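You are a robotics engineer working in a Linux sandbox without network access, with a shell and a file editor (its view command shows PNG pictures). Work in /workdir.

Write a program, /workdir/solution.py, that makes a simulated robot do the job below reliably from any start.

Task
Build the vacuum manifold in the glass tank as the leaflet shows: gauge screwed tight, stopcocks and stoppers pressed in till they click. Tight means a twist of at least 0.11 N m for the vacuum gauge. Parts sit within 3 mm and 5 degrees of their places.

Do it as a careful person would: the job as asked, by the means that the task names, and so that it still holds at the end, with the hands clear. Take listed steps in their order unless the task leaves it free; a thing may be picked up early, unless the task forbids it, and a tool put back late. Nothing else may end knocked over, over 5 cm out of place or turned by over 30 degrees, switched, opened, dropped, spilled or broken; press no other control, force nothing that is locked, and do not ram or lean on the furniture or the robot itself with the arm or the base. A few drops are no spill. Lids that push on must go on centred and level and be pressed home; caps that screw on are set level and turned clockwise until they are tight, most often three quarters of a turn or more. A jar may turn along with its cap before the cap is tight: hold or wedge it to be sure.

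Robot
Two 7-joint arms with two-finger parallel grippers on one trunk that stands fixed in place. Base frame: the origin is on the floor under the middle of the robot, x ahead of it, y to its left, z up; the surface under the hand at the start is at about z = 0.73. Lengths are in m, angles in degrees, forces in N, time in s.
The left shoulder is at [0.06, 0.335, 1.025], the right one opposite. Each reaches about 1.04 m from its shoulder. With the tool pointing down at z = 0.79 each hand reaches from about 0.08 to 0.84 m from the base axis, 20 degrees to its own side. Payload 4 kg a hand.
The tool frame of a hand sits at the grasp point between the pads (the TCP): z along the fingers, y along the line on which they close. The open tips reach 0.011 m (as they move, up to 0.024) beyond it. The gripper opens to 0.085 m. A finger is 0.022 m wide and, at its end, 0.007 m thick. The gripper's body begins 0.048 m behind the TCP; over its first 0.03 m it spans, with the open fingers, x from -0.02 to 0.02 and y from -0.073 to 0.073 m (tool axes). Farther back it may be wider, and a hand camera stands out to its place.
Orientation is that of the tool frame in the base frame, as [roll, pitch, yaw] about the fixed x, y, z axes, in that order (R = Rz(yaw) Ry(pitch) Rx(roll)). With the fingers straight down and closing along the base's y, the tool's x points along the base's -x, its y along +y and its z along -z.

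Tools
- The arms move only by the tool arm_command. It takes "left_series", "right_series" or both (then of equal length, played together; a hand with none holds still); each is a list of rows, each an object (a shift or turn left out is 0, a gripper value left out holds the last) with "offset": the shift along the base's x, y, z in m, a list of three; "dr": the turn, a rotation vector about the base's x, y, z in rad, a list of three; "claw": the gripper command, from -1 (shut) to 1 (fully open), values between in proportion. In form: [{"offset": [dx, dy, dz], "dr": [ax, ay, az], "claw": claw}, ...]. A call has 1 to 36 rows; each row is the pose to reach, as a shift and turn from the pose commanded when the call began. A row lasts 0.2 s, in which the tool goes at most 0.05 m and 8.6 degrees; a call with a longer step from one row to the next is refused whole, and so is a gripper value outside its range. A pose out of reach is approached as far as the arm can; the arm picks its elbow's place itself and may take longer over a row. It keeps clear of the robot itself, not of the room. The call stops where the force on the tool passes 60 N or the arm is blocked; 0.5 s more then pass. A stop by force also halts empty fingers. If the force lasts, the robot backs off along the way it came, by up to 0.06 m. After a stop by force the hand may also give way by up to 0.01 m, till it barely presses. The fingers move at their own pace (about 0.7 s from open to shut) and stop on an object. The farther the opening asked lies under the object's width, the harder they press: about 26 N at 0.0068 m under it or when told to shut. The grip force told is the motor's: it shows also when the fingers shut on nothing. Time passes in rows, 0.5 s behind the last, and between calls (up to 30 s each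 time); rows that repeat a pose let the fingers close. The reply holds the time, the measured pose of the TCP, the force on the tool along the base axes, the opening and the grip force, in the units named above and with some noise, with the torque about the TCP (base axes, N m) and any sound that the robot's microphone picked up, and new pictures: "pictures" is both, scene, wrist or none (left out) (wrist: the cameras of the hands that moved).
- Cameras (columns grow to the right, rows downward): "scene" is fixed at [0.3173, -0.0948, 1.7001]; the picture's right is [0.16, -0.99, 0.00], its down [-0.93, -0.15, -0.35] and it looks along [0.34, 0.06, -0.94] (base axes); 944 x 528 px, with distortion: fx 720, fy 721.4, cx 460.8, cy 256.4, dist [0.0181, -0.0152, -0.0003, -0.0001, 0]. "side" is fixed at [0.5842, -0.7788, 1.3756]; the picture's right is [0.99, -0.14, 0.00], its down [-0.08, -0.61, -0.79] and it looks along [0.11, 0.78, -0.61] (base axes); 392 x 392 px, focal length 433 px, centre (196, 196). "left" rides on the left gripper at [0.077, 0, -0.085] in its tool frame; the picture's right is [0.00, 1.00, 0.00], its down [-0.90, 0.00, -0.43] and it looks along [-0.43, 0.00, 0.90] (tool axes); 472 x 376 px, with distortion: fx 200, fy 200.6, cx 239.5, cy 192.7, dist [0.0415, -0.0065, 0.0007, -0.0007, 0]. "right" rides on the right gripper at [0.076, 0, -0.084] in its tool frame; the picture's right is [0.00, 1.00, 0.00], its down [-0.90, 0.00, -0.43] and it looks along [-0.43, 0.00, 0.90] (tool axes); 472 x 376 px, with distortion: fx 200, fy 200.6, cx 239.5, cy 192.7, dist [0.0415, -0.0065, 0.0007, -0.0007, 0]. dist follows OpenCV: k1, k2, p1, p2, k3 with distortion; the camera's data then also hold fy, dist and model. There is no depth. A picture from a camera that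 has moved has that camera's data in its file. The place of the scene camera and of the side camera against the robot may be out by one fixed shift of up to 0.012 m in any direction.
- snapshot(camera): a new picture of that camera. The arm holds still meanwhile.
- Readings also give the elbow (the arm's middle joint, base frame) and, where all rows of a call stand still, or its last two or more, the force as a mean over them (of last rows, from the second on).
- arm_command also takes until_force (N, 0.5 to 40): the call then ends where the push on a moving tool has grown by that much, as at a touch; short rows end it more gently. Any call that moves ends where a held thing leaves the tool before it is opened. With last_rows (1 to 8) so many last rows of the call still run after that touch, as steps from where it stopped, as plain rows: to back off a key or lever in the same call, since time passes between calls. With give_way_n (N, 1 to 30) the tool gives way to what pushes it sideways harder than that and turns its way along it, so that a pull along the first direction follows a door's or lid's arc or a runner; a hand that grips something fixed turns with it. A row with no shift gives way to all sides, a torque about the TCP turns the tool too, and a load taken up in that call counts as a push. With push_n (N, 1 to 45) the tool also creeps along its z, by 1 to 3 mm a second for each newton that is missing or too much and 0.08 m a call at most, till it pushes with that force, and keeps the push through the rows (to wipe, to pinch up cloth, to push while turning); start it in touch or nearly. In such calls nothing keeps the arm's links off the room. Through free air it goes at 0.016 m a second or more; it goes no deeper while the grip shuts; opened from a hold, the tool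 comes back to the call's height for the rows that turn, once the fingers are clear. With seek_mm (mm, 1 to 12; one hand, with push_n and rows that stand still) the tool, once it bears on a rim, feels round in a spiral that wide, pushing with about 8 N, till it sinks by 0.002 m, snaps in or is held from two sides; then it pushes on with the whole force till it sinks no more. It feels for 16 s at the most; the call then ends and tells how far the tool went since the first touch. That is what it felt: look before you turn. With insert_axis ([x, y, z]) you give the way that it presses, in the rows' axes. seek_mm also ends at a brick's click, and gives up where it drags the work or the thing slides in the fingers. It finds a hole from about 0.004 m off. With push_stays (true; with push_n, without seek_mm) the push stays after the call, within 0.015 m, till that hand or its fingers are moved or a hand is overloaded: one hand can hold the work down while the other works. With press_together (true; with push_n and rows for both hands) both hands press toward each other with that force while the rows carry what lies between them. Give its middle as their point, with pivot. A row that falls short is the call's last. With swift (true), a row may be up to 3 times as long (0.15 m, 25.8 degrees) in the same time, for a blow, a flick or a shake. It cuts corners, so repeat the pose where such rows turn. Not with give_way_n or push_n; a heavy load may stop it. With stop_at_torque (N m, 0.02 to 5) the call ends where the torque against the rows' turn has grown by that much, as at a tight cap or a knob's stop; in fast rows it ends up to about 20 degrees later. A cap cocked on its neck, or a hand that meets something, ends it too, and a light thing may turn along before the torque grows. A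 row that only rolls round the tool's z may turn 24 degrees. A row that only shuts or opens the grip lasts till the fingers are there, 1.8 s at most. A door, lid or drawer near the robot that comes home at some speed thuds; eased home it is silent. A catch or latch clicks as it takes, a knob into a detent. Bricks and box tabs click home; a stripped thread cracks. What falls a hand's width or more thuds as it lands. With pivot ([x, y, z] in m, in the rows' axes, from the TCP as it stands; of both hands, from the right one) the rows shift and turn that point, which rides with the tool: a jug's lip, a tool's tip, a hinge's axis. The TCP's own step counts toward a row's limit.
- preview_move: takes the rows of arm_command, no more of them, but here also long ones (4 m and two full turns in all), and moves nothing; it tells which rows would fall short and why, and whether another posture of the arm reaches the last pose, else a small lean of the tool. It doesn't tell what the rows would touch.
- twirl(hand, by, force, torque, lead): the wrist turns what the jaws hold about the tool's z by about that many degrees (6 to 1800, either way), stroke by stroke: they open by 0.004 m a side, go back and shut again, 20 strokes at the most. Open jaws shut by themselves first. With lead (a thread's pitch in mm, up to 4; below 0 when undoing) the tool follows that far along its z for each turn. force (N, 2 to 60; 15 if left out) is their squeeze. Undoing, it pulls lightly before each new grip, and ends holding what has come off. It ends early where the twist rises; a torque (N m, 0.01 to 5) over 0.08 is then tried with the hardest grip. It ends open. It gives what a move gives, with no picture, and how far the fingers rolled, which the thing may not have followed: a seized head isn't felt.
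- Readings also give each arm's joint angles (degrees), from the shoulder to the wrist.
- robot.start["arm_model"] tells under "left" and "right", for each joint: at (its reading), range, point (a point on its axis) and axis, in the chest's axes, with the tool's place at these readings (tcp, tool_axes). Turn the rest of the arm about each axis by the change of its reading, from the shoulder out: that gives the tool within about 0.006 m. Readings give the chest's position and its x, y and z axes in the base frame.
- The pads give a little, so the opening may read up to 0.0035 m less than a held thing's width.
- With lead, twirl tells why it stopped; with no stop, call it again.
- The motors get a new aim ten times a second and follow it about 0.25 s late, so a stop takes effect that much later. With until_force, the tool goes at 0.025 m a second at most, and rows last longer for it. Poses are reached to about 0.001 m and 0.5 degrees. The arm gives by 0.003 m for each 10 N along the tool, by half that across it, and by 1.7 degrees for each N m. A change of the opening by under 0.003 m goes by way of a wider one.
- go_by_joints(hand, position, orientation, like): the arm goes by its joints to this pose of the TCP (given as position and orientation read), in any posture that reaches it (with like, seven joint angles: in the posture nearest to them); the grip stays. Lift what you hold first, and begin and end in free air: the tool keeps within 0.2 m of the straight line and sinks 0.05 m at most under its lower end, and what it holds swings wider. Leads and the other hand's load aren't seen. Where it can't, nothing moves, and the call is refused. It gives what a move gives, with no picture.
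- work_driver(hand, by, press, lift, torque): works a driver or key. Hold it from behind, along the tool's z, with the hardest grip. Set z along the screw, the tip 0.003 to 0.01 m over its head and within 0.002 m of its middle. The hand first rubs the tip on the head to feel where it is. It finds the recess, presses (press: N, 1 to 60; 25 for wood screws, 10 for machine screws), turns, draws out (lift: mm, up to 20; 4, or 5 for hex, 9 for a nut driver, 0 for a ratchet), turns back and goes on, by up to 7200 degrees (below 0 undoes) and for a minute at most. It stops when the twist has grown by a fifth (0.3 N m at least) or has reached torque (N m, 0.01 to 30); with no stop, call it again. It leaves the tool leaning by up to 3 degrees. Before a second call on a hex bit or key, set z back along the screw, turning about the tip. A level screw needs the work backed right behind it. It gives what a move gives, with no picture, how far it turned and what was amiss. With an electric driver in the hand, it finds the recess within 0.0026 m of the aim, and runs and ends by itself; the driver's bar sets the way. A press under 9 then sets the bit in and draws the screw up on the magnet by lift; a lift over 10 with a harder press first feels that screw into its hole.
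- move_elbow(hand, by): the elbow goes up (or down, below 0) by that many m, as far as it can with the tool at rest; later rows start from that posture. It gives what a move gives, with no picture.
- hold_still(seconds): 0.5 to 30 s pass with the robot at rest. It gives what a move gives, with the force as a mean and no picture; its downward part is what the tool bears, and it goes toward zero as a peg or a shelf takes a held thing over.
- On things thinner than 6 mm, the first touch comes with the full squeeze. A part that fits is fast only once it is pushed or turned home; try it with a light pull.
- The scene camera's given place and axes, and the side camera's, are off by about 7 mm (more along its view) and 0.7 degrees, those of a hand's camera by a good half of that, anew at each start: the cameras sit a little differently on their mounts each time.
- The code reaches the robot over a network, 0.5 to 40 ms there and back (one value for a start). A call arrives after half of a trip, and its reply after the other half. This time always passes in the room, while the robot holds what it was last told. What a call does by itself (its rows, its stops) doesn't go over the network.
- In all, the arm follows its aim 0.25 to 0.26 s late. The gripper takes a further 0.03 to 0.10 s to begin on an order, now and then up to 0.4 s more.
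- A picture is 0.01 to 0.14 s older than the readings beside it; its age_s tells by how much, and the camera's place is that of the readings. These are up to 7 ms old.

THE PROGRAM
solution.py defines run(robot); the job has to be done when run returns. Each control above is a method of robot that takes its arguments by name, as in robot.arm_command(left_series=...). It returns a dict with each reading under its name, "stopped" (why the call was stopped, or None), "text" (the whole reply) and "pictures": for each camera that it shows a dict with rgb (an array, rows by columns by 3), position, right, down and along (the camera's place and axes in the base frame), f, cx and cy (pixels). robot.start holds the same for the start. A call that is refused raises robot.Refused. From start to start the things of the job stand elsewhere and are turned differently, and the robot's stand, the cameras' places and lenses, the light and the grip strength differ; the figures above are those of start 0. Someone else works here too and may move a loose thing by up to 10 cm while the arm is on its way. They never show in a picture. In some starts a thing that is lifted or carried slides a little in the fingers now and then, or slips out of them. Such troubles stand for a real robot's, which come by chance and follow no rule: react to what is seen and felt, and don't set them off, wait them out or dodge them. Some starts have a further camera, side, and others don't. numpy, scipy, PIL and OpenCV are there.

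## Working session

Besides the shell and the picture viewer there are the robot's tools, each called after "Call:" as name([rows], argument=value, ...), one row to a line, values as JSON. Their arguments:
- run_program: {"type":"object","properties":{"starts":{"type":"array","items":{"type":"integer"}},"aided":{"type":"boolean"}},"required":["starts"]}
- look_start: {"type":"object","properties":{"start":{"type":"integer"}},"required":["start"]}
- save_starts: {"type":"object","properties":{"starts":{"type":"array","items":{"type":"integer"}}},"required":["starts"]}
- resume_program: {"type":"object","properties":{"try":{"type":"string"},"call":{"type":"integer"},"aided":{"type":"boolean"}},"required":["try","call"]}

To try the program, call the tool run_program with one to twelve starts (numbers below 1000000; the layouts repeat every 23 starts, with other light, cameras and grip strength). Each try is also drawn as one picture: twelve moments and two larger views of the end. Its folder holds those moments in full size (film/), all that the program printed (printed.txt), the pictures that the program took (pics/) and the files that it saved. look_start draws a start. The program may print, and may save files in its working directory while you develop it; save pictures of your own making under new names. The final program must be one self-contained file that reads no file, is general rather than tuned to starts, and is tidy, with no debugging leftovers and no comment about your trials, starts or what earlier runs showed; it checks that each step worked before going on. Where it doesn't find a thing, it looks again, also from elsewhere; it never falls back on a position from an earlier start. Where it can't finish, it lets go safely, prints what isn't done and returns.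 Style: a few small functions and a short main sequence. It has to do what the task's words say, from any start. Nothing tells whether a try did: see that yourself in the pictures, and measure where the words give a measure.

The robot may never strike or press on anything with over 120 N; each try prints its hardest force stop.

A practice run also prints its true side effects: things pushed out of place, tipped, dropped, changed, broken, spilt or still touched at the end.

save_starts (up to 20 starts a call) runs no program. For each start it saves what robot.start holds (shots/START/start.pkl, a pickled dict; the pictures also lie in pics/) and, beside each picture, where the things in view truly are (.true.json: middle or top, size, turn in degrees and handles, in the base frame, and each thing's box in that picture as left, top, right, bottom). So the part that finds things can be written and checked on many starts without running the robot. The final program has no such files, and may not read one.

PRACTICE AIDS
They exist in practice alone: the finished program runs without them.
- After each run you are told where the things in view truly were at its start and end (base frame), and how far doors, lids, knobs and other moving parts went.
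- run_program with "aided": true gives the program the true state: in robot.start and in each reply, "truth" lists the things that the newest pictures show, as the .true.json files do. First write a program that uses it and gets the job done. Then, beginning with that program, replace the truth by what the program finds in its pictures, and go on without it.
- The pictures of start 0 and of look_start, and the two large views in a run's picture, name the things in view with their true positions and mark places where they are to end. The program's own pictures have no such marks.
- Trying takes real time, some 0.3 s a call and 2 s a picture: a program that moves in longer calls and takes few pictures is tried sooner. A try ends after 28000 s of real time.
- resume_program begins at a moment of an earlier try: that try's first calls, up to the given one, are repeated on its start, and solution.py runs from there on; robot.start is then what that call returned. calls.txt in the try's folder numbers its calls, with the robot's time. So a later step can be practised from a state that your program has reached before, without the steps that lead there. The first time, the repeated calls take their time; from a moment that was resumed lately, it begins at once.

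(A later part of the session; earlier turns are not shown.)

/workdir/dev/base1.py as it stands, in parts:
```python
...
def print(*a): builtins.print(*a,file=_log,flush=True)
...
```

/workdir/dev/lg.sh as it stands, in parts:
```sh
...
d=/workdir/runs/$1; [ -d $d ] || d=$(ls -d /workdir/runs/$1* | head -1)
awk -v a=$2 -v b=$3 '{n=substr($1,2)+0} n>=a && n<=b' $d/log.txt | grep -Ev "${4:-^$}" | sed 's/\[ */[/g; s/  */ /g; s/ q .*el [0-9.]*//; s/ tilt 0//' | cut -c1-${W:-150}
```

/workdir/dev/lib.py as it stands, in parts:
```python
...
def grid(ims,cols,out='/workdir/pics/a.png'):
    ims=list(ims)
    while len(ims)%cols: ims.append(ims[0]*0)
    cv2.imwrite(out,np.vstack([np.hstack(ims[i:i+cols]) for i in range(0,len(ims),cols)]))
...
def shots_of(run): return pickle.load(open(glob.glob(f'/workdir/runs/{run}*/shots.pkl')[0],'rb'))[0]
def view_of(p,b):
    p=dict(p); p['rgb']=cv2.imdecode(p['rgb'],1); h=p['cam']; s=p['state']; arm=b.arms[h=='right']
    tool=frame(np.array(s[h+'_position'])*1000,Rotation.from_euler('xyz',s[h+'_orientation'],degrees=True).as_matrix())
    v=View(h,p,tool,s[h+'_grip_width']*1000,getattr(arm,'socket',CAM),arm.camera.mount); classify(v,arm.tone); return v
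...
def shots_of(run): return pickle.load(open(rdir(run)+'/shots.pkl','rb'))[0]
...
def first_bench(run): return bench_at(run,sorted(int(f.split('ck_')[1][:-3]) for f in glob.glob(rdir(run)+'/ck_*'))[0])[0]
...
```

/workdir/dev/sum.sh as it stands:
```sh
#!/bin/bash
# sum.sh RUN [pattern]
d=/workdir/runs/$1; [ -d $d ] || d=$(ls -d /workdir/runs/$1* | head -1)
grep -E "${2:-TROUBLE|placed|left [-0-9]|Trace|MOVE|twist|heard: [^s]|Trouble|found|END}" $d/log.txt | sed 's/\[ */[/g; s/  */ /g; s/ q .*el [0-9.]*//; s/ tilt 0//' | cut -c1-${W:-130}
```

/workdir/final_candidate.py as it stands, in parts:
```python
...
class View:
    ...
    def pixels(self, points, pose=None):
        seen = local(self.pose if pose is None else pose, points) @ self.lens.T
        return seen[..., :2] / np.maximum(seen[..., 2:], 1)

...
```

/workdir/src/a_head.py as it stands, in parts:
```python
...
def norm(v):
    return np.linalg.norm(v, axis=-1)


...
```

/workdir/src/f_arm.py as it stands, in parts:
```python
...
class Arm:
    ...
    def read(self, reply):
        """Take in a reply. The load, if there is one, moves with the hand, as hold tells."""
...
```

Call:
run_program(starts=[42,51,55,34,50,41,46,53,67], aided=true)

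```text
start 42: the program ran to its end; ended at 1300 s after 841 calls; force stops 0; side effects: none; picture: runs/041_start42/film.png
truly, at the start (base frame, m): manifold tank middle [0.655, 0.027, 0.778], turned -90.0 degrees; collecting rack middle [0.508, 0.236, 0.77], turned -176.0 degrees; tank gasket middle [0.546, 0.034, 0.735], turned -86.0 degrees; manifold cover middle [0.516, -0.193, 0.739], turned -89.0 degrees; collecting tube middle [0.652, 0.306, 0.771], turned -90.0 degrees; orange cartridge middle [0.828, 0.282, 0.765], turned 22.0 degrees; collecting tube middle [0.652, 0.27, 0.771], turned -90.0 degrees; green cartridge middle [0.776, 0.33, 0.765], turned 91.0 degrees; collecting tube middle [0.652, 0.234, 0.771], turned -90.0 degrees; purple cartridge middle [0.741, 0.133, 0.739], turned -166.0 degrees; collecting tube middle [0.652, 0.198, 0.771], turned -90.0 degrees; yellow cartridge middle [0.751, 0.077, 0.765], turned -98.0 degrees; vacuum gauge middle [0.557, -0.009, 0.75], turned -102.0 degrees; stopcock middle [0.731, -0.017, 0.746], turned -80.0 degrees; cartridge stopper middle [0.583, -0.162, 0.739], turned 20.0 degrees; stopcock middle [0.71, 0.118, 0.74], turned -76.0 degrees
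truly, at the end (base frame, m): manifold tank middle [0.655, 0.027, 0.778], turned -90.0 degrees; collecting rack middle [0.655, 0.027, 0.782], turned 91.0 degrees; tank gasket middle [0.549, -0.014, 0.745], turned 98.0 degrees; manifold cover middle [0.515, -0.194, 0.739], turned -89.0 degrees; collecting tube middle [0.656, -0.012, 0.783], turned -180.0 degrees; orange cartridge middle [0.828, 0.282, 0.765], turned 22.0 degrees; collecting tube middle [0.655, 0.067, 0.783], turned 27.0 degrees; green cartridge middle [0.776, 0.33, 0.765], turned 91.0 degrees; collecting tube middle [0.654, 0.101, 0.783], turned -90.0 degrees; purple cartridge middle [0.463, 0.105, 0.739], turned -29.0 degrees; collecting tube middle [0.656, -0.046, 0.783], turned 91.0 degrees; yellow cartridge middle [0.751, 0.077, 0.765], turned -98.0 degrees; vacuum gauge middle [0.572, -0.141, 0.75], turned 88.0 degrees; stopcock middle [0.641, -0.146, 0.753], turned 30.0 degrees; cartridge stopper middle [0.592, -0.191, 0.739], turned 40.0 degrees; stopcock middle [0.454, 0.15, 0.74], turned 134.0 degrees
Not finished: no gasket was found. Not done: gasket, cover, gauge, stopcock, stopcock, stopcock, stopcock, orange, green, purple, yellow, stopper, stopper, stopper, stopper
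real 1116

start 51: the program ran to its end; ended at 1178 s after 755 calls; force stops 0; side effects: none; picture: runs/041_start51/film.png
truly, at the start (base frame, m): manifold tank middle [0.705, 0.027, 0.778], turned -90.0 degrees; collecting rack middle [0.563, 0.248, 0.77], turned 75.0 degrees; tank gasket middle [0.554, 0.025, 0.735], turned -94.0 degrees; manifold cover middle [0.584, -0.183, 0.739], turned -90.0 degrees; collecting tube middle [0.723, 0.284, 0.771], turned -91.0 degrees; orange cartridge middle [0.644, 0.293, 0.765], turned 46.0 degrees; collecting tube middle [0.723, 0.248, 0.771], turned -91.0 degrees; green cartridge middle [0.809, 0.113, 0.765], turned 28.0 degrees; collecting tube middle [0.722, 0.212, 0.771], turned -91.0 degrees; purple cartridge middle [0.8, -0.062, 0.765], turned -9.0 degrees; collecting tube middle [0.722, 0.176, 0.771], turned -91.0 degrees; yellow cartridge middle [0.797, 0.361, 0.738], turned -5.0 degrees; vacuum gauge middle [0.605, -0.017, 0.75], turned 41.0 degrees; stopcock middle [0.69, -0.177, 0.753], turned -179.0 degrees; cartridge stopper middle [0.797, 0.047, 0.739], turned 137.0 degrees; stopcock middle [0.867, -0.245, 0.746], turned 57.0 degrees
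truly, at the end (base frame, m): manifold tank middle [0.705, 0.027, 0.778], turned -90.0 degrees; collecting rack middle [0.704, 0.026, 0.782], turned -91.0 degrees; tank gasket middle [0.705, 0.027, 0.825], turned -90.0 degrees; manifold cover middle [0.705, 0.027, 0.835], turned -90.0 degrees; collecting tube middle [0.705, 0.098, 0.783], turned -111.0 degrees; orange cartridge middle [0.705, 0.1, 0.893], turned 5.0 degrees; collecting tube middle [0.705, 0.066, 0.783], turned -22.0 degrees; green cartridge middle [0.705, 0.067, 0.893], turned -32.0 degrees; collecting tube middle [0.704, -0.014, 0.783], turned -47.0 degrees; purple cartridge middle [0.705, -0.012, 0.893], turned 6.0 degrees; collecting tube middle [0.704, -0.047, 0.783], turned -75.0 degrees; yellow cartridge middle [0.704, -0.046, 0.893], turned -38.0 degrees; vacuum gauge middle [0.705, 0.027, 0.856], turned -19.0 degrees; stopcock middle [0.702, 0.067, 0.852], turned -92.0 degrees; cartridge stopper middle [0.705, 0.1, 0.931], turned 77.0 degrees; stopcock middle [0.702, -0.046, 0.852], turned -94.0 degrees
real 1043

start 55: the program ran to its end; ended at 1007 s after 700 calls; force stops 0; side effects: none; picture: runs/041_start55/film.png
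truly, at the start (base frame, m): manifold tank middle [0.662, 0.028, 0.778], turned 70.0 degrees; collecting rack middle [0.486, 0.251, 0.77], turned -81.0 degrees; tank gasket middle [0.532, 0.043, 0.735], turned -90.0 degrees; manifold cover middle [0.52, -0.195, 0.739], turned -90.0 degrees; collecting tube middle [0.652, 0.306, 0.771], turned -90.0 degrees; orange cartridge middle [0.866, 0.324, 0.765], turned 76.0 degrees; collecting tube middle [0.652, 0.27, 0.771], turned -90.0 degrees; green cartridge middle [0.759, 0.199, 0.765], turned 73.0 degrees; collecting tube middle [0.652, 0.234, 0.771], turned -90.0 degrees; purple cartridge middle [0.577, 0.314, 0.765], turned -161.0 degrees; collecting tube middle [0.652, 0.198, 0.771], turned -90.0 degrees; yellow cartridge middle [0.758, 0.285, 0.765], turned -47.0 degrees; vacuum gauge middle [0.448, -0.059, 0.75], turned 85.0 degrees; stopcock middle [0.592, -0.126, 0.746], turned 52.0 degrees; cartridge stopper middle [0.533, 0.07, 0.739], turned 159.0 degrees; stopcock middle [0.46, -0.159, 0.746], turned -49.0 degrees
truly, at the end (base frame, m): manifold tank middle [0.662, 0.028, 0.778], turned 70.0 degrees; collecting rack middle [0.662, 0.027, 0.782], turned -111.0 degrees; tank gasket middle [0.603, 0.09, 0.746], turned -120.0 degrees; manifold cover middle [0.52, -0.195, 0.739], turned -90.0 degrees; collecting tube middle [0.675, 0.064, 0.783], turned -35.0 degrees; orange cartridge middle [0.866, 0.324, 0.765], turned 76.0 degrees; collecting tube middle [0.647, -0.01, 0.784], turned -21.0 degrees; green cartridge middle [0.759, 0.199, 0.765], turned 73.0 degrees; collecting tube middle [0.687, 0.096, 0.783], turned -110.0 degrees; purple cartridge middle [0.577, 0.314, 0.765], turned -161.0 degrees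; collecting tube middle [0.636, -0.04, 0.783], turned -83.0 degrees; yellow cartridge middle [0.758, 0.285, 0.765], turned -47.0 degrees; vacuum gauge middle [0.448, -0.059, 0.75], turned 85.0 degrees; stopcock middle [0.592, -0.126, 0.746], turned 52.0 degrees; cartridge stopper middle [0.533, 0.07, 0.739], turned 159.0 degrees; stopcock middle [0.46, -0.159, 0.746], turned -49.0 degrees
Not finished: no gasket was found. Not done: gasket, cover, gauge, stopcock, stopcock, stopcock, stopcock, orange, green, purple, yellow, stopper, stopper, stopper, stopper
real 925

start 34: the program ran to its end; ended at 976 s after 590 calls; force stops 0; side effects: none; picture: runs/041_start34/film.png
truly, at the start (base frame, m): manifold tank middle [0.655, 0.027, 0.778], turned -90.0 degrees; collecting rack middle [0.498, 0.255, 0.77], turned 70.0 degrees; tank gasket middle [0.52, 0.027, 0.735], turned -90.0 degrees; manifold cover middle [0.506, -0.186, 0.739], turned -90.0 degrees; collecting tube middle [0.64, 0.322, 0.771], turned -88.0 degrees; orange cartridge middle [0.762, 0.303, 0.765], turned -59.0 degrees; collecting tube middle [0.641, 0.286, 0.771], turned -88.0 degrees; green cartridge middle [0.604, 0.166, 0.765], turned -79.0 degrees; collecting tube middle [0.642, 0.25, 0.771], turned -88.0 degrees; purple cartridge middle [0.75, 0.026, 0.765], turned 18.0 degrees; collecting tube middle [0.643, 0.214, 0.771], turned -88.0 degrees; yellow cartridge middle [0.58, 0.108, 0.765], turned 53.0 degrees; vacuum gauge middle [0.75, -0.058, 0.75], turned -75.0 degrees; stopcock middle [0.438, -0.08, 0.746], turned -52.0 degrees; cartridge stopper middle [0.755, 0.102, 0.739], turned -151.0 degrees; stopcock middle [0.571, -0.21, 0.746], turned -27.0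 degrees
truly, at the end (base frame, m): manifold tank middle [0.655, 0.027, 0.778], turned -90.0 degrees; collecting rack middle [0.654, 0.027, 0.782], turned -90.0 degrees; tank gasket middle [0.655, 0.027, 0.825], turned 90.0 degrees; manifold cover middle [0.655, 0.028, 0.835], turned 89.0 degrees; orange cartridge middle [0.656, 0.101, 0.893], turned 46.0 degrees; collecting tube middle [0.654, -0.013, 0.783], turned -179.0 degrees; green cartridge middle [0.656, 0.068, 0.893], turned -80.0 degrees; collecting tube middle [0.654, -0.046, 0.783], turned 89.0 degrees; purple cartridge middle [0.654, -0.012, 0.893], turned -59.0 degrees; yellow cartridge middle [0.654, -0.045, 0.893], turned 157.0 degrees; vacuum gauge middle [0.655, 0.028, 0.856], turned -47.0 degrees; stopcock middle [0.653, 0.101, 0.852], turned -95.0 degrees; cartridge stopper middle [0.656, 0.101, 0.931], turned -31.0 degrees; stopcock middle [0.651, -0.045, 0.852], turned -91.0 degrees; cartridge stopper middle [0.654, -0.012, 0.931], turned -129.0 degrees; stopcock middle [0.652, -0.012, 0.852], turned -90.0 degrees
real 932

start 50: the program ran to its end; ended at 1060 s after 649 calls; force stops 0; side effects: none; picture: runs/041_start50/film.png
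truly, at the start (base frame, m): manifold tank middle [0.703, 0.084, 0.778], turned -91.0 degrees; collecting rack middle [0.559, 0.297, 0.77], turned -78.0 degrees; tank gasket middle [0.558, 0.093, 0.735], turned -94.0 degrees; manifold cover middle [0.57, -0.145, 0.739], turned -90.0 degrees; collecting tube middle [0.729, 0.352, 0.771], turned -99.0 degrees; orange cartridge middle [0.927, 0.335, 0.765], turned 146.0 degrees; collecting tube middle [0.723, 0.317, 0.771], turned -99.0 degrees; green cartridge middle [0.472, 0.308, 0.765], turned 40.0 degrees; collecting tube middle [0.718, 0.281, 0.771], turned -99.0 degrees; purple cartridge middle [0.629, 0.324, 0.765], turned -61.0 degrees; collecting tube middle [0.712, 0.246, 0.771], turned -99.0 degrees; yellow cartridge middle [0.623, 0.119, 0.765], turned -99.0 degrees; vacuum gauge middle [0.639, -0.141, 0.746], turned -80.0 degrees; stopcock middle [0.794, -0.004, 0.746], turned -46.0 degrees; cartridge stopper middle [0.617, 0.039, 0.739], turned 43.0 degrees; stopcock middle [0.513, -0.221, 0.746], turned 28.0 degrees
truly, at the end (base frame, m): manifold tank middle [0.703, 0.084, 0.778], turned -91.0 degrees; collecting rack middle [0.704, 0.083, 0.782], turned -91.0 degrees; tank gasket middle [0.702, 0.085, 0.825], turned 89.0 degrees; manifold cover middle [0.702, 0.085, 0.835], turned -91.0 degrees; collecting tube middle [0.704, 0.044, 0.783], turned -72.0 degrees; orange cartridge middle [0.703, 0.158, 0.893], turned 87.0 degrees; collecting tube middle [0.705, 0.123, 0.783], turned 179.0 degrees; green cartridge middle [0.703, 0.125, 0.893], turned 115.0 degrees; collecting tube middle [0.703, 0.01, 0.783], turned 128.0 degrees; purple cartridge middle [0.701, 0.045, 0.893], turned -122.0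 degrees; collecting tube middle [0.705, 0.157, 0.783], turned 89.0 degrees; yellow cartridge middle [0.701, 0.012, 0.893], turned 170.0 degrees; vacuum gauge middle [0.702, 0.085, 0.856], turned -169.0 degrees; stopcock middle [0.701, 0.158, 0.852], turned -88.0 degrees; cartridge stopper middle [0.703, 0.125, 0.931], turned -47.0 degrees; stopcock middle [0.699, 0.045, 0.852], turned -93.0 degrees
real 974

start 41: the program ran to its end; ended at 1195 s after 728 calls; force stops 0; side effects: none; picture: runs/041_start41/film.png
truly, at the start (base frame, m): manifold tank middle [0.667, 0.011, 0.778], turned -90.0 degrees; collecting rack middle [0.519, 0.235, 0.77], turned -106.0 degrees; tank gasket middle [0.511, 0.035, 0.735], turned -90.0 degrees; manifold cover middle [0.495, -0.238, 0.739], turned -110.0 degrees; collecting tube middle [0.644, 0.27, 0.771], turned -71.0 degrees; orange cartridge middle [0.723, 0.361, 0.765], turned 91.0 degrees; collecting tube middle [0.655, 0.236, 0.771], turned -71.0 degrees; green cartridge middle [0.434, 0.215, 0.765], turned -116.0 degrees; collecting tube middle [0.667, 0.202, 0.771], turned -71.0 degrees; purple cartridge middle [0.84, 0.329, 0.765], turned -73.0 degrees; collecting tube middle [0.679, 0.168, 0.771], turned -71.0 degrees; yellow cartridge middle [0.547, 0.353, 0.765], turned 107.0 degrees; vacuum gauge middle [0.736, -0.285, 0.75], turned 3.0 degrees; stopcock middle [0.487, -0.103, 0.746], turned -62.0 degrees; cartridge stopper middle [0.598, -0.239, 0.739], turned 178.0 degrees; stopcock middle [0.451, -0.013, 0.746], turned -99.0 degrees
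truly, at the end (base frame, m): manifold tank middle [0.667, 0.011, 0.778], turned -90.0 degrees; collecting rack middle [0.667, 0.011, 0.782], turned 91.0 degrees; tank gasket middle [0.667, 0.011, 0.825], turned 90.0 degrees; manifold cover middle [0.667, 0.011, 0.835], turned -90.0 degrees; collecting tube middle [0.667, -0.029, 0.783], turned -113.0 degrees; orange cartridge middle [0.667, 0.084, 0.893], turned 151.0 degrees; collecting tube middle [0.666, 0.051, 0.783], turned -180.0 degrees; green cartridge middle [0.667, 0.052, 0.893], turned -71.0 degrees; collecting tube middle [0.666, 0.084, 0.783], turned 91.0 degrees; purple cartridge middle [0.667, -0.028, 0.893], turned -90.0 degrees; collecting tube middle [0.668, -0.063, 0.783], turned 157.0 degrees; yellow cartridge middle [0.666, -0.062, 0.893], turned -30.0 degrees; vacuum gauge middle [0.667, 0.011, 0.856], turned 3.0 degrees; stopcock middle [0.664, 0.085, 0.852], turned -90.0 degrees; cartridge stopper middle [0.667, -0.028, 0.931], turned -153.0 degrees; stopcock middle [0.664, 0.051, 0.852], turned -89.0 degrees
real 1078

start 46: the program ran to its end; ended at 1121 s after 683 calls; force stops 0; side effects: none; picture: runs/041_start46/film.png
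truly, at the start (base frame, m): manifold tank middle [0.643, -0.024, 0.778], turned -98.0 degrees; collecting rack middle [0.502, 0.2, 0.77], turned -99.0 degrees; tank gasket middle [0.523, -0.017, 0.735], turned -91.0 degrees; manifold cover middle [0.526, -0.246, 0.739], turned -91.0 degrees; collecting tube middle [0.641, 0.254, 0.771], turned -90.0 degrees; orange cartridge middle [0.572, 0.192, 0.765], turned -163.0 degrees; collecting tube middle [0.641, 0.218, 0.771], turned -90.0 degrees; green cartridge middle [0.799, 0.278, 0.765], turned 44.0 degrees; collecting tube middle [0.64, 0.182, 0.771], turned -90.0 degrees; purple cartridge middle [0.743, -0.041, 0.765], turned -9.0 degrees; collecting tube middle [0.64, 0.146, 0.771], turned -90.0 degrees; yellow cartridge middle [0.746, 0.095, 0.765], turned 1.0 degrees; vacuum gauge middle [0.71, -0.398, 0.75], turned 113.0 degrees; stopcock middle [0.467, -0.216, 0.746], turned 11.0 degrees; cartridge stopper middle [0.466, -0.136, 0.739], turned 100.0 degrees; stopcock middle [0.739, -0.089, 0.746], turned 108.0 degrees
truly, at the end (base frame, m): manifold tank middle [0.643, -0.023, 0.778], turned -98.0 degrees; collecting rack middle [0.643, -0.023, 0.782], turned 82.0 degrees; tank gasket middle [0.642, -0.023, 0.825], turned 82.0 degrees; manifold cover middle [0.643, -0.022, 0.835], turned -98.0 degrees; collecting tube middle [0.637, -0.063, 0.783], turned 171.0 degrees; orange cartridge middle [0.654, 0.05, 0.893], turned -82.0 degrees; collecting tube middle [0.649, 0.016, 0.783], turned 172.0 degrees; green cartridge middle [0.649, 0.018, 0.893], turned -39.0 degrees; collecting tube middle [0.653, 0.049, 0.783], turned 81.0 degrees; purple cartridge middle [0.637, -0.062, 0.893], turned -17.0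 degrees; collecting tube middle [0.632, -0.096, 0.783], turned -24.0 degrees; yellow cartridge middle [0.632, -0.095, 0.893], turned -68.0 degrees; vacuum gauge middle [0.643, -0.022, 0.856], turned 76.0 degrees; stopcock middle [0.651, 0.05, 0.852], turned -99.0 degrees; cartridge stopper middle [0.649, 0.018, 0.931], turned -133.0 degrees; stopcock middle [0.634, -0.061, 0.852], turned -98.0 degrees
real 1028

start 53: the program ran to its end; ended at 775 s after 497 calls; force stops 0; side effects: none; picture: runs/041_start53/film.png
truly, at the start (base frame, m): manifold tank middle [0.695, 0.036, 0.778], turned 97.0 degrees; collecting rack middle [0.538, 0.23, 0.77], turned -94.0 degrees; tank gasket middle [0.52, 0.027, 0.735], turned -90.0 degrees; manifold cover middle [0.52, -0.195, 0.739], turned -90.0 degrees; collecting tube middle [0.669, 0.299, 0.771], turned -89.0 degrees; orange cartridge middle [0.598, 0.268, 0.765], turned -76.0 degrees; collecting tube middle [0.67, 0.263, 0.771], turned -89.0 degrees; green cartridge middle [0.594, 0.32, 0.765], turned 53.0 degrees; collecting tube middle [0.67, 0.227, 0.771], turned -89.0 degrees; purple cartridge middle [0.604, 0.156, 0.765], turned -3.0 degrees; collecting tube middle [0.671, 0.191, 0.771], turned -89.0 degrees; yellow cartridge middle [0.439, 0.16, 0.765], turned -6.0 degrees; vacuum gauge middle [0.578, 0.002, 0.749], turned 90.0 degrees; stopcock middle [0.583, -0.21, 0.746], turned 21.0 degrees; cartridge stopper middle [0.516, -0.088, 0.739], turned -179.0 degrees; stopcock middle [0.45, 0.008, 0.746], turned -127.0 degrees
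truly, at the end (base frame, m): manifold tank middle [0.698, 0.037, 0.778], turned 96.0 degrees; collecting rack middle [0.698, 0.038, 0.782], turned 96.0 degrees; tank gasket middle [0.634, 0.178, 0.759], turned 32.0 degrees; manifold cover middle [0.52, -0.195, 0.739], turned -90.0 degrees; collecting tube middle [0.691, 0.111, 0.783], turned -84.0 degrees; orange cartridge middle [0.598, 0.268, 0.765], turned -76.0 degrees; collecting tube middle [0.695, 0.078, 0.783], turned -159.0 degrees; green cartridge middle [0.594, 0.32, 0.765], turned 53.0 degrees; collecting tube middle [0.702, -0.001, 0.783], turned -174.0 degrees; purple cartridge middle [0.587, 0.205, 0.739], turned -159.0 degrees; collecting tube middle [0.705, -0.035, 0.783], turned -70.0 degrees; yellow cartridge middle [0.439, 0.16, 0.765], turned -6.0 degrees; vacuum gauge middle [0.578, 0.002, 0.749], turned 90.0 degrees; stopcock middle [0.583, -0.21, 0.746], turned 21.0 degrees; cartridge stopper middle [0.516, -0.088, 0.739], turned -179.0 degrees; stopcock middle [0.45, 0.008, 0.746], turned -127.0 degrees
Not finished: no gasket was found. Not done: gasket, cover, gauge, stopcock, stopcock, stopcock, stopcock, orange, green, purple, yellow, stopper, stopper, stopper, stopper
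real 724

start 67: the program ran to its end; ended at 2511 s after 1610 calls; force stops 0; side effects: vm stopper2 on the floor; picture: runs/041_start67/film.png
truly, at the start (base frame, m): manifold tank middle [0.652, 0.118, 0.778], turned -90.0 degrees; collecting rack middle [0.513, 0.414, 0.77], turned 13.0 degrees; tank gasket middle [0.511, 0.111, 0.735], turned -89.0 degrees; manifold cover middle [0.512, -0.098, 0.739], turned -88.0 degrees; collecting tube middle [0.652, 0.406, 0.771], turned -90.0 degrees; orange cartridge middle [0.749, -0.002, 0.765], turned 89.0 degrees; collecting tube middle [0.652, 0.37, 0.771], turned -90.0 degrees; green cartridge middle [0.727, 0.183, 0.765], turned 79.0 degrees; collecting tube middle [0.652, 0.334, 0.771], turned -90.0 degrees; purple cartridge middle [0.51, 0.261, 0.765], turned 148.0 degrees; collecting tube middle [0.652, 0.298, 0.771], turned -90.0 degrees; yellow cartridge middle [0.792, 0.379, 0.765], turned 46.0 degrees; vacuum gauge middle [0.869, -0.15, 0.75], turned 13.0 degrees; stopcock middle [0.687, -0.206, 0.746], turned -95.0 degrees; cartridge stopper middle [0.504, 0.131, 0.739], turned -1.0 degrees; stopcock middle [0.451, -0.113, 0.746], turned 37.0 degrees
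truly, at the end (base frame, m): manifold tank middle [0.652, 0.118, 0.778], turned -90.0 degrees; collecting rack middle [0.653, 0.119, 0.782], turned 90.0 degrees; tank gasket middle [0.652, 0.118, 0.825], turned -90.0 degrees; manifold cover middle [0.652, 0.118, 0.835], turned -90.0 degrees; collecting tube middle [0.654, 0.046, 0.783], turned 91.0 degrees; orange cartridge middle [0.652, 0.191, 0.893], turned 45.0 degrees; collecting tube middle [0.654, 0.079, 0.783], turned -15.0 degrees; green cartridge middle [0.652, 0.159, 0.893], turned -10.0 degrees; collecting tube middle [0.653, 0.159, 0.783], turned 1.0 degrees; purple cartridge middle [0.652, 0.078, 0.893], turned -126.0 degrees; collecting tube middle [0.653, 0.192, 0.783], turned 89.0 degrees; yellow cartridge middle [0.651, 0.045, 0.893], turned -29.0 degrees; vacuum gauge middle [0.652, 0.118, 0.856], turned 61.0 degrees; stopcock middle [0.649, 0.045, 0.852], turned -91.0 degrees; cartridge stopper middle [0.652, 0.159, 0.931], turned 59.0 degrees; stopcock middle [0.649, 0.158, 0.852], turned -91.0 degrees
Not finished: no stopper was found. Not done: stopper
real 1957
```

```bash
cd /workdir/dev; for r in 041_start42 041_start55 041_start53; do echo == $r; n=$(grep -n "MOVE gasket" ../runs/$r/log.txt | head -1 | cut -d: -f1); sed -n "$n,+22p" ../runs/$r/log.txt | sed 's/\[ */[/g; s/  */ /g' | cut -c1-260; done
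```

```text
== 041_start42
[339 579] MOVE gasket [546.5 34.5 735.5] 0 left 4.5 lean 0 open 71 82 to seat
[340 585] l arm 17 p [547.5 35.1 861. ] w 71.1 F [0.2, 0.1, -0.9] Mz 0.0 q [23 45 -14 74 11 61 46] el 1.32
[341 585] snap 84 left
[341 585] seen * gasket 0.75 was 0.79 [-0.5 -0.6 0. ] 0.1 T[0. 0.1 -0.5] tilt 0 dyaw -0.1
[342 590] l arm 6 until_force=7 p [545.7 33.9 772.4] w 71.1 F [0.3, 0.7, 0.7] Mz -0.04
[343 590] snap 85 left
[343 590] seen * gasket 0.88 was 0.79 [0. -0.1 0. ] 0.0 T[-0. 0.2 -0.5] tilt 0 dyaw -0.1
[344 592] l arm 3 p [545.6 34.4 759.7] w 71.1 F [-0.1, -0.6, -0.3] Mz 0.03
[345 593] l arm 3 until_force=4 p [546.1 34.2 756. ] w 71.1 F [0.7, -0.6, 0.3] Mz -0.01
[346 594] l arm 1 p [546. 34.2 756.1] w 60.1 F [-0.3, -0.5, 1.6] Mz 0.12
[347 595] l arm 3 p [546.6 33.4 776. ] w 60.1 F [0.1, -0.3, -0.6] Mz 0.0
[348 601] l arm 25 p [601.1 -4.5 881.5] w 0.0 F [-0.5, 0.3, 0.2] Mz 0.04 q [42 53 26 54 -21 75 -110] el 1.27 stopped in row 25 (left hand): the held thing left the tool; the commanded pose is now the measured one
[348 601] TROUBLE the gasket slipped out of the fingers
[348 601] TROUBLE the gasket slipped out of the fingers
[350 604] l arm 13 p [528.7 -7.6 863.7] w 0.0 F [0.8, -0.2, -0.3] Mz -0.02 q [55 38 18 94 7 33 -59] el 1.35
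[351 604] snap 86 left
[353 608] l arm 17 p [534.8 -42.7 856.5] w 0.0 F [0.5, 0.3, 0.0] Mz 0.01 q [62 54 6 73 44 66 20] el 1.27
[354 608] snap 87 left
[356 613] l arm 21 p [614. 46.7 908.2] w 0.0 F [0.3, -0.5, 0.2] Mz -0.02 q [16 47 0 64 -24 67 -36] el 1.31
[357 613] snap 88 left
[359 616] l arm 10 p [612.9 14.6 905.7] w 0.0 F [-0.2, 1.4, -0.4] Mz 0.01 q [29 51 -1 51 1 76 0] el 1.29
[360 616] snap 89 left
[362 617] l arm 5 p [567.7 -3.3 908.3] w 0.0 F [-0.5, -0.1, 1.2] Mz 0.01
== 041_start55
[174 271] MOVE gasket [532.1 42.6 735.5] 0 left 3.0 lean 0 open 82 82 to seat
[175 273] l arm 8 p [532.1 42.4 860.4] w 82.7 F [0.1, -0.4, 0.6] Mz 0.02
[176 273] snap 38 left
[176 273] seen * gasket 0.74 was 0.87 [-0.1 -0.2 0. ] 0.0 T[-0.1 0.6 -0.5] tilt 0 dyaw 0.0
[177 278] l arm 6 until_force=7 p [533.3 43.9 769.7] w 82.7 F [0.3, 0.6, 0.1] Mz 0.02
[178 278] snap 39 left
[178 278] seen * gasket 0.82 was 0.87 [0.2 0.1 0. ] -0.0 T[-0.2 0.5 -0.5] tilt 0 dyaw 0.0
[179 279] l arm 3 p [531.7 40.6 755.4] w 82.7 F [-0.8, 0.8, 0.5] Mz 0.0
[180 280] l arm 2 p [532.7 42.5 756.6] w 82.7 F [0.3, 0.9, 0.3] Mz 0.02
[181 281] l arm 2 until_force=4 p [532.3 42.8 755.6] w 82.7 F [-0.2, 0.8, 0.0] Mz -0.01
[182 282] l arm 2 p [531.7 43.2 755.4] w 82.7 F [0.0, -0.2, 0.0] Mz -0.02
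[183 283] l arm 2 p [532.2 41.6 755.5] w 82.7 F [-0.3, -0.3, 0.6] Mz -0.02
[184 284] l arm 2 p [532.2 43. 756.4] w 82.7 F [-0.5, 0.8, -0.3] Mz 0.0
[185 286] l arm 1 p [532.3 43.1 756.7] w 60.2 F [-1.0, -0.2, 0.1] Mz -0.02
[186 287] l arm 3 p [531.8 42.5 775.3] w 60.2 F [-0.2, -0.6, 0.1] Mz 0.0
[187 289] l arm 6 p [635.3 82.7 883.2] w 0.0 F [0.0, 0.3, 0.4] Mz 0.01 stopped in row 6 (left hand): the held thing left the tool; the commanded pose is now the measured one
[187 289] TROUBLE the gasket slipped out of the fingers
[187 289] TROUBLE the gasket slipped out of the fingers
[189 292] l arm 11 p [616.6 71.5 909.1] w 0.0 F [0.4, -0.8, -0.1] Mz 0.0 q [16 40 -28 82 44 52 119] el 1.34
[190 292] snap 40 left
[192 296] l arm 20 p [636.6 112.4 909.8] w 0.0 F [0.5, 0.1, 0.3] Mz -0.03 q [2 40 -14 79 -12 48 23] el 1.34
[193 301] l arm 19 p [654.2 149.7 906.4] w 0.0 F [0.5, 0.4, -0.3] Mz 0.02 q [-2 52 2 66 -48 75 -82] el 1.28
[194 301] snap 41 left
== 041_start53
[311 512] MOVE gasket [520.2 27.2 735.5] 0 left 5.3 lean 0 open 82 82 to seat
[312 515] l arm 10 p [519.8 52. 860.3] w 82.8 F [-0.2, 0.5, -0.4] Mz -0.03 q [46 42 27 83 -20 58 74] el 1.33
[313 515] snap 83 left
[313 515] seen * gasket 0.77 was 0.85 [-0.2 0.2 0. ] -0.1 T[0. -0.4 -0.5] tilt 0 dyaw 0.0
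[314 520] l arm 6 until_force=7 p [519.9 53. 767.9] w 82.1 F [0.5, -0.3, -0.7] Mz -0.01
[315 520] snap 84 left
[315 520] seen * gasket 0.25 was 0.85 [-4. -0. 0.] -0.4 T[-10. 26.6 -0.5] tilt 0 dyaw 0.4
[315 520] TROUBLE the gasket was not where it had been
[317 522] l arm 5 p [515.8 45.9 886.7] w 82.1 F [1.3, 0.1, -0.6] Mz -0.03
[318 522] snap 85 left
[320 524] l arm 9 p [481.8 85.9 871.7] w 82.9 F [0.0, 0.0, 0.7] Mz 0.03 q [41 29 30 112 -54 40 50] el 1.39
[321 524] snap 86 left
[323 526] l arm 4 p [452.6 58.7 868.4] w 82.5 F [-0.3, 0.5, 0.4] Mz -0.02
[324 526] snap 87 left
[324 526] found gasket [505.6 53.7 735.5] 0 0.92 [-14.4 26.3 0. ] T[0.4 0.3 -0.5] tilt 0 dyaw 0.4
[324 526] found stopcock [452.4 6.5 746.5] 0 0.86 [-0. 0.1 0. ] T[-0.3 -0.2 -0.5] tilt 0 dyaw 1.1
[324 526] found gauge [578.1 1.8 748.9] 89 0.6 [-0.3 -0.5 0.2] T[-0.1 0.2 0.1] tilt 90
[324 526] found stopper [516.3 -86.7 739.3] 0 0.57 None T[-0.3 -1.3 -0.3] tilt 90
[324 526] CHECKPOINT 324
[325 526] MOVE gasket [505.6 53.7 735.5] 0 left 5.3 lean 0 open 82 82 to seat
[326 535] l arm 9 p [505.3 79. 850.2] w 82.5 F [0.4, -0.1, -1.1] Mz -0.01 q [45 40 26 89 -21 55 78] el 1.34
[327 535] snap 88 left
[327 535] seen * gasket 0.78 was 0.92 [-0.1 0.1 0. ] 0.0 T[0.5 0.2 -0.5] tilt 0 dyaw 0.4
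```

```bash
cd /workdir/dev; awk -F'[][ ]' '$2>=328 && $2<=345' ../runs/041_start53/log.txt | sed 's/\[ */[/g; s/  */ /g' | cut -c1-230; echo; grep -H -B3 "held thing left" ../runs/0[34]*/log.txt | grep -v "snap\|preview" | sed 's/\[ */[/g; s/  */ /g; s/..\/runs\///; s/log.txt//; s/ q .*el [0-9.]*//; s/(.* hand): the held.*//' | cut -c1-150; grep -H "slipped" ../runs/0[34]*/log.txt | uniq | sed 's/..\/runs\///; s/log.txt//'
```

```text
[328 540] l arm 6 until_force=7 p [506.1 78.5 768.4] w 82.5 F [0.2, 0.5, 0.0] Mz 0.01
[329 540] snap 89 left
[329 540] seen * gasket 0.89 was 0.92 [0.1 -1.2 0. ] -0.0 T[0.4 1.4 -0.5] tilt 0 dyaw 0.4
[330 541] l arm 3 p [505.9 77.8 756.8] w 82.5 F [-0.6, 0.8, 0.1] Mz -0.03
[331 542] l arm 2 until_force=4 p [505.4 77.1 756. ] w 82.9 F [-0.9, -0.6, 0.2] Mz 0.01
[332 543] l arm 2 p [506.4 78. 755.1] w 82.6 F [0.7, 0.2, 0.1] Mz -0.02
[333 544] l arm 2 p [505.5 77.7 756.2] w 82.8 F [0.1, 0.9, 0.1] Mz 0.01
[334 545] l arm 2 p [505.7 77.6 755.2] w 82.5 F [0.1, 0.2, -0.4] Mz 0.03
[335 546] l arm 1 p [505.7 77.6 755.3] w 59.8 F [0.6, 0.7, -0.2] Mz -0.03
[336 548] l arm 3 p [505.2 77.9 775.3] w 0.0 F [0.1, 0.1, -0.4] Mz 0.02 stopped in row 3 (left hand): the held thing left the tool; the commanded pose is now the measured one
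[336 548] TROUBLE the gasket slipped out of the fingers
[338 550] l arm 8 p [493.2 116.5 871.6] w 0.0 F [0.0, -0.5, 0.5] Mz -0.01
[339 550] snap 90 left
[341 553] l arm 9 p [514. 116.1 869.5] w 0.0 F [0.0, 0.0, -0.7] Mz -0.03 q [16 36 7 94 -32 55 79] el 1.36
[342 553] snap 91 left
[344 555] l arm 5 p [518.9 163.6 857.6] w 0.0 F [-0.5, 0.3, 0.5] Mz 0.0
[345 555] snap 92 left

033_start8/-[673 1023] hold gasket 0.83 change [-0.3 -0.1 0.1] [-0. -0.1 0.1] was T[-0.3 0.3 -0.2] tilt 0 dyaw 0.2 is T[-0.4 0.1 -0.1] tilt 0 dyaw 0.3
033_start8/-[673 1023] seen * tank 0.03 was 0.79 [-1.3 -0.4 0. ] 0.4 T?
033_start8/-[673 1023] TROUBLE the tank was not where it had been
033_start8/:[675 1026] l arm 14 p [362.7 409.3 998. ] w 0.0 F [1.7, -0.7, 0.9] Mz 0.0 heard: thud stops so far: 3, the hardest at 60 N stopped in row 
--
033_start9/-[223 349] l arm 6 until_force=4 p [447.7 -58.8 775.5] w 59.5 F [-0.2, -0.2, 0.6] Mz 0.01
033_start9/-[224 350] l arm 1 p [447.7 -58.9 776.5] w 37.4 F [-0.6, 0.2, 0.1] Mz 0.0
033_start9/-[225 351] l arm 3 p [447.5 -59. 795.3] w 37.4 F [-0.4, -0.2, -0.5] Mz 0.0
033_start9/:[226 353] l arm 10 p [565.1 -10.8 886.4] w 0.0 F [0.5, 0.9, 1.6] Mz -0.01 stopped in row 8 
--
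035_start5/-[357 609] l arm 2 p [584.1 -180.1 757.3] w 81.8 F [0.3, -0.5, 0.0] Mz 0.03
035_start5/-[358 611] l arm 1 p [583.9 -180.1 757.4] w 60.0 F [0.0, 0.5, -0.9] Mz 0.04
035_start5/-[359 612] l arm 3 p [583.7 -179.7 776.9] w 60.0 F [0.0, -0.5, -2.3] Mz 0.01
035_start5/:[360 614] l arm 10 p [605.4 -33.9 860.3] w 0.0 F [1.8, 2.2, -0.1] Mz -0.02 stopped in row 8 
--
039_start14/-[147 253] seen * stopcock 0.7 was 0.81 [0.3 -0.1 -1.5] 0.9 T[0.1 -0.4 -0.1] tilt 90 dyaw -0.8
039_start14/-[148 255] r arm 3 p [755.5 -210.2 771.9] w 38.8 F [-0.4, 0.4, 0.7] Mz -0.03
039_start14/-[149 256] r arm 4 until_force=4 p [755.1 -210.1 760.8] w 38.8 F [0.3, 0.6, 0.7] Mz -0.04
039_start14/:[150 257] r arm 1 p [756.5 -209.6 767. ] w 0.0 F [-0.8, 0.0, 0.3] Mz -0.02 stopped in row 1 
--
040_start11/-[351 600] left 3.5 off [-0. 0.9] 0
040_start11/-[352 605] l arm 25 p [670.4 22.8 923. ] w 14.4 F [0.0, -2.8, -1.3] Mz -0.07
040_start11/-[352 605] TROUBLE the rack did not go in
040_start11/:[353 607] l arm 17 p [602.7 163.5 940.5] w 0.1 F [0.9, -0.5, 1.3] Mz 0.0 stopped in row 6 
--
040_start15/-[183 317] l arm 2 p [519.5 52. 755.5] w 82.6 F [-0.7, 0.3, 0.5] Mz 0.02
040_start15/-[184 318] l arm 1 p [519.5 52.1 756. ] w 60.0 F [0.0, -0.4, -0.3] Mz 0.0
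040_start15/-[185 320] l arm 3 p [519.4 51.6 776.4] w 60.0 F [-0.1, -0.9, 0.0] Mz 0.01
040_start15/:[186 322] l arm 26 p [541.6 51.3 859.3] w 0.2 F [0.0, 0.0, -0.6] Mz 0.03 stopped in row 8 
--
041_start42/-[300 523] r arm 6 until_force=4 p [555.5 -9.6 776.5] w 60.0 F [-0.1, 0.3, -0.5] Mz -0.01
041_start42/-[301 525] r arm 1 p [555.5 -9.6 776.5] w 37.0 F [-0.9, 0.1, 0.4] Mz -0.01
041_start42/-[302 526] r arm 3 p [555.7 -10. 796.6] w 37.0 F [0.0, -0.1, -0.8] Mz 0.0
041_start42/:[303 528] r arm 11 p [616.7 -160.7 882.4] w 0.0 F [1.4, -2.7, -0.1] Mz -0.01 stopped in row 10 
--
041_start42/-[345 593] l arm 3 until_force=4 p [546.1 34.2 756. ] w 71.1 F [0.7, -0.6, 0.3] Mz -0.01
041_start42/-[346 594] l arm 1 p [546. 34.2 756.1] w 60.1 F [-0.3, -0.5, 1.6] Mz 0.12
041_start42/-[347 595] l arm 3 p [546.6 33.4 776. ] w 60.1 F [0.1, -0.3, -0.6] Mz 0.0
041_start42/:[348 601] l arm 25 p [601.1 -4.5 881.5] w 0.0 F [-0.5, 0.3, 0.2] Mz 0.04 stopped in row 25 
--
041_start53/-[333 544] l arm 2 p [505.5 77.7 756.2] w 82.8 F [0.1, 0.9, 0.1] Mz 0.01
041_start53/-[334 545] l arm 2 p [505.7 77.6 755.2] w 82.5 F [0.1, 0.2, -0.4] Mz 0.03
041_start53/-[335 546] l arm 1 p [505.7 77.6 755.3] w 59.8 F [0.6, 0.7, -0.2] Mz -0.03
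041_start53/:[336 548] l arm 3 p [505.2 77.9 775.3] w 0.0 F [0.1, 0.1, -0.4] Mz 0.02 stopped in row 3 
--
041_start53/-[366 602] l arm 7 until_force=7 p [692. 62. 860.7] w 60.0 F [-0.8, 0.7, -0.6] Mz -0.02
041_start53/-[366 602] aim gasket [694.9 36.2 820. ] 0
041_start53/-[367 602] l arm 2 until_force=7 p [690.3 60. 862.3] w 60.0 F [-0.2, 0.1, -0.9] Mz 0.01
041_start53/:[368 607] l arm 24 until_force=15 p [675.7 61.8 853.6] w 10.7 F [-13.9, 2.2, 5.1] Mz -0.06 stopped in row 22 
--
041_start53/-[376 614] l arm 8 p [621.9 66.1 878.9] w 11.3 F [0.1, -0.2, -1.5] Mz 0.01
041_start53/:[379 616] l arm 8 p [668.8 117.2 881.3] w 0.0 F [0.8, 2.9, -2.5] Mz -0.05 stopped in row 7 
--
041_start55/-[184 284] l arm 2 p [532.2 43. 756.4] w 82.7 F [-0.5, 0.8, -0.3] Mz 0.0
041_start55/-[185 286] l arm 1 p [532.3 43.1 756.7] w 60.2 F [-1.0, -0.2, 0.1] Mz -0.02
041_start55/-[186 287] l arm 3 p [531.8 42.5 775.3] w 60.2 F [-0.2, -0.6, 0.1] Mz 0.0
041_start55/:[187 289] l arm 6 p [635.3 82.7 883.2] w 0.0 F [0.0, 0.3, 0.4] Mz 0.01 stopped in row 6 
033_start8/:[675 1026] TROUBLE the gasket slipped out of the fingers
033_start9/:[226 353] TROUBLE the gauge slipped out of the fingers
035_start5/:[360 614] TROUBLE the cover slipped out of the fingers
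040_start11/:[353 607] TROUBLE the rack slipped out of the fingers
040_start15/:[186 322] TROUBLE the gasket slipped out of the fingers
041_start42/:[303 528] TROUBLE the gauge slipped out of the fingers
041_start42/:[348 601] TROUBLE the gasket slipped out of the fingers
041_start53/:[336 548] TROUBLE the gasket slipped out of the fingers
041_start53/:[368 607] TROUBLE the gasket slipped out of the fingers
041_start55/:[187 289] TROUBLE the gasket slipped out of the fingers
041_start67/:[798 1256] TROUBLE the stopper slipped out of the fingers
```

```bash
cd /workdir/dev; W=170 bash sum.sh 041_start67 'TROUBLE|Trace|heard: [^s]|PINCH|END|TAKEN|dab [3-9]|MOVE stopper|found stopper' | head -40; sed -n '/^def gasket\|gasket/p' ../src/b_model.py | cut -c1-200; sed -n '/^def fingertip/,/^class Thing/p' ../src/b_model.py
```

```text
[57 87] found stopper [570. 170.4 739.3] 0 0.9 None T?
[57 87] found stopper [436.4 -22. 739.3] 0 0.8 None T?
[57 87] found stopper [504. 131.1 739.3] 0 0.8 None T[0. -0.1 -0.3]
[57 87] found stopper [553.1 -129.9 738.3] 96 0.46 None T?
[66 129] found stopper [552.3 -130.5 739.3] 0 0.42 [6.8 -5.9 -9.2] T?
[191 346] MOVE stopper [552.3 -130.5 739.3] 0 left 17.0 lean 35 open 28.8 39.8 to (None, array([539.6, 345.5, 730. ]), 0)
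[488 842] MOVE stopper [436.4 -21.8 739.3] 0 left 1.7 lean 0 open 39.8 39.8 to seat
[510 874] MOVE stopper [503.9 131.3 739.3] 0 left 2.1 lean 0 open 39.8 39.8 to seat
[529 906] MOVE stopper [539.3 345.8 739.3] 0 left 2.2 lean 0 open 39.8 39.8 to seat
[554 942] dab 3 [0.3 -0.3 -0.1] [-0. -0. 0.1]
[556 945] dab 4 [-1.1 1.5 -0.1] [-0. -0. 0.1]
[560 950] dab 5 [-0.1 0.5 0.1] [-0. -0. 0.1]
[563 954] dab 6 [0.3 -1.4 -0.3] [-0. -0. 0.1]
[565 956] dab 7 [1.3 -0.7 -0. ] [-0. -0. 0.1]
[567 959] dab 8 [-1.1 -1.4 -0. ] [0.2 0. -0.2]
[570 963] dab 9 [0.9 1.4 -0.1] [0.3 0.1 -0.2]
[576 971] TROUBLE the stopper did not go in
[594 991] dab 3 [-0.9 0.2 -0. ] [-0.1 0.1 0.1]
[598 996] dab 4 [-0.6 -0.6 -0.1] [-0. -0. 0.1]
[600 999] dab 5 [1.5 0.2 -0.1] [-0.1 0.1 0.1]
[604 1004] dab 6 [0.2 -0.6 -0. ] [-0. -0. 0.1]
[609 1009] dab 7 [0.1 0.5 -0. ] [-0. -0. 0.1]
[614 1015] dab 8 [0.9 1.5 -0.3] [-0.1 -0.1 0.1]
[616 1018] dab 9 [-0.3 -0.9 -0. ] [-0.1 0.1 0.1]
[625 1029] TROUBLE the stopper did not go in
[650 1059] found stopper [570. 170.8 739.3] 0 0.84 [0. 0.3 0. ] T?
[675 1106] dab 3 [-0.6 -0.3 -0.3] [0.1 0.3 0.1]
[678 1110] dab 4 [1.1 0.8 0. ] [-0.4 -0.2 0.1]
[682 1115] dab 5 [0.8 0.4 -0.1] [-0.4 -0.2 0.1]
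[685 1119] dab 6 [0.1 1.2 -0.2] [-0.4 -0.2 0.1]
[689 1124] dab 7 [0.5 0.1 0. ] [0.2 -0.1 0.1]
[694 1129] dab 8 [-1.5 1.3 -0.2] [0.2 -0.1 -0.4]
[697 1133] dab 9 [0.7 -1.5 0. ] [0.1 0.2 -0.2]
[705 1143] TROUBLE the stopper did not go in
[726 1167] dab 3 [0.2 -0.6 -0.2] [0.1 0.2 -0.1]
[729 1170] dab 4 [1.7 -0.3 0.1] [-0.3 -0.2 -0.1]
[731 1173] dab 5 [0.8 0.8 -0.3] [0.1 -0. -0.1]
[736 1179] dab 6 [-0.7 -0.5 -0.1] [-0.1 -0.1 0.2]
[739 1183] dab 7 [-1.9 1.1 -0.4] [-0.1 -0.1 0.2]
[744 1189] dab 8 [-0.9 1.5 -0.5] [0.2 -0.1 0.1]
    'gasket': Shape([*walls(190, 60, 10.5, 6, 11, 'dark'), *walls(175, 45, 3, 0, 6, 'dark')]),
def fingertip(opening):
    """How far the tips reach beyond the tool's origin."""
    return np.sqrt(57.5 ** 2 - (opening / 2 - 5.7) ** 2) - 33


@functools.cache
def hand_shape(opening):
    tip = fingertip(opening)
    fingers = [block(width, thick, tip - 38, tip - back, 'hand', y=side * (opening + thick) / 2)
               for width, thick, back in ((22, 7.5, 0), (16, 13, 7), (28, 22, 30)) for side in (-1, 1)]
    body = [block(40, opening + 66, tip - 60, tip - 36, 'hand'), block(40, max(132, opening + 62), -101, tip - 55, 'hand'),
            block(24, 40, -120, -79, 'hand', x=-47), block(39, 30, -115, -80, 'hand', x=81.5),
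            block(88, 92, -166, -141, 'hand', x=44), rod(76, -141, -95, 'hand'), rod(94, -360, -141, 'hand')]
    return Hull(fingers + body, [4] * 6 + [8] + [10] * 3 + [14, 14, 20])


class Thing:
```

```bash
cd /workdir; cat > dev/t82.py <<'E'
exec(open('/workdir/dev/lib.py').read())
ims=[]
for run,ids in (('041_start42',(86,88,89)),('041_start55',(40,41,42)),('041_start53',(90,-3,-1))):
    S=shots_of(run)
    T=[t for t in S[-1]['state']['truth'] if 'gasket' in t['name']]
    for p in S[::-1]:
        T=[t for t in p['state'].get('truth',[]) if 'gasket' in t['name']]
        if T: break
    print(run,T)
    c=np.array(T[0]['centre'])*1000
    b=first_bench(run); late=[p for p in S[ids[0]+(run[-2:]=='53')*15:]]
    V=[view_of(p,b) for p in late[:40]]
    V=sorted(V,key=lambda v:norm(v.pixels(c)-[236,140])+norm(v.eye-c))[:3]
    ims+=[v.rgb[...,::-1] for v in V]
grid(ims,3)
E
python3 dev/t82.py
```

```text
041_start42 [{'name': 'tank gasket', 'centre': [0.549, -0.014, 0.745], 'size': [0.19, 0.06, 0.011], 'yaw': 98.0, 'tilt': 174, 'foot_top_z': [0.73, 0.76]}]
041_start55 [{'name': 'tank gasket', 'centre': [0.603, 0.09, 0.746], 'size': [0.19, 0.06, 0.011], 'yaw': -120.0, 'tilt': 7, 'foot_top_z': [0.729, 0.764]}]
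041_start53 [{'name': 'tank gasket', 'centre': [0.634, 0.178, 0.759], 'size': [0.19, 0.06, 0.011], 'yaw': 32.0, 'tilt': 167, 'foot_top_z': [0.733, 0.786]}]
```

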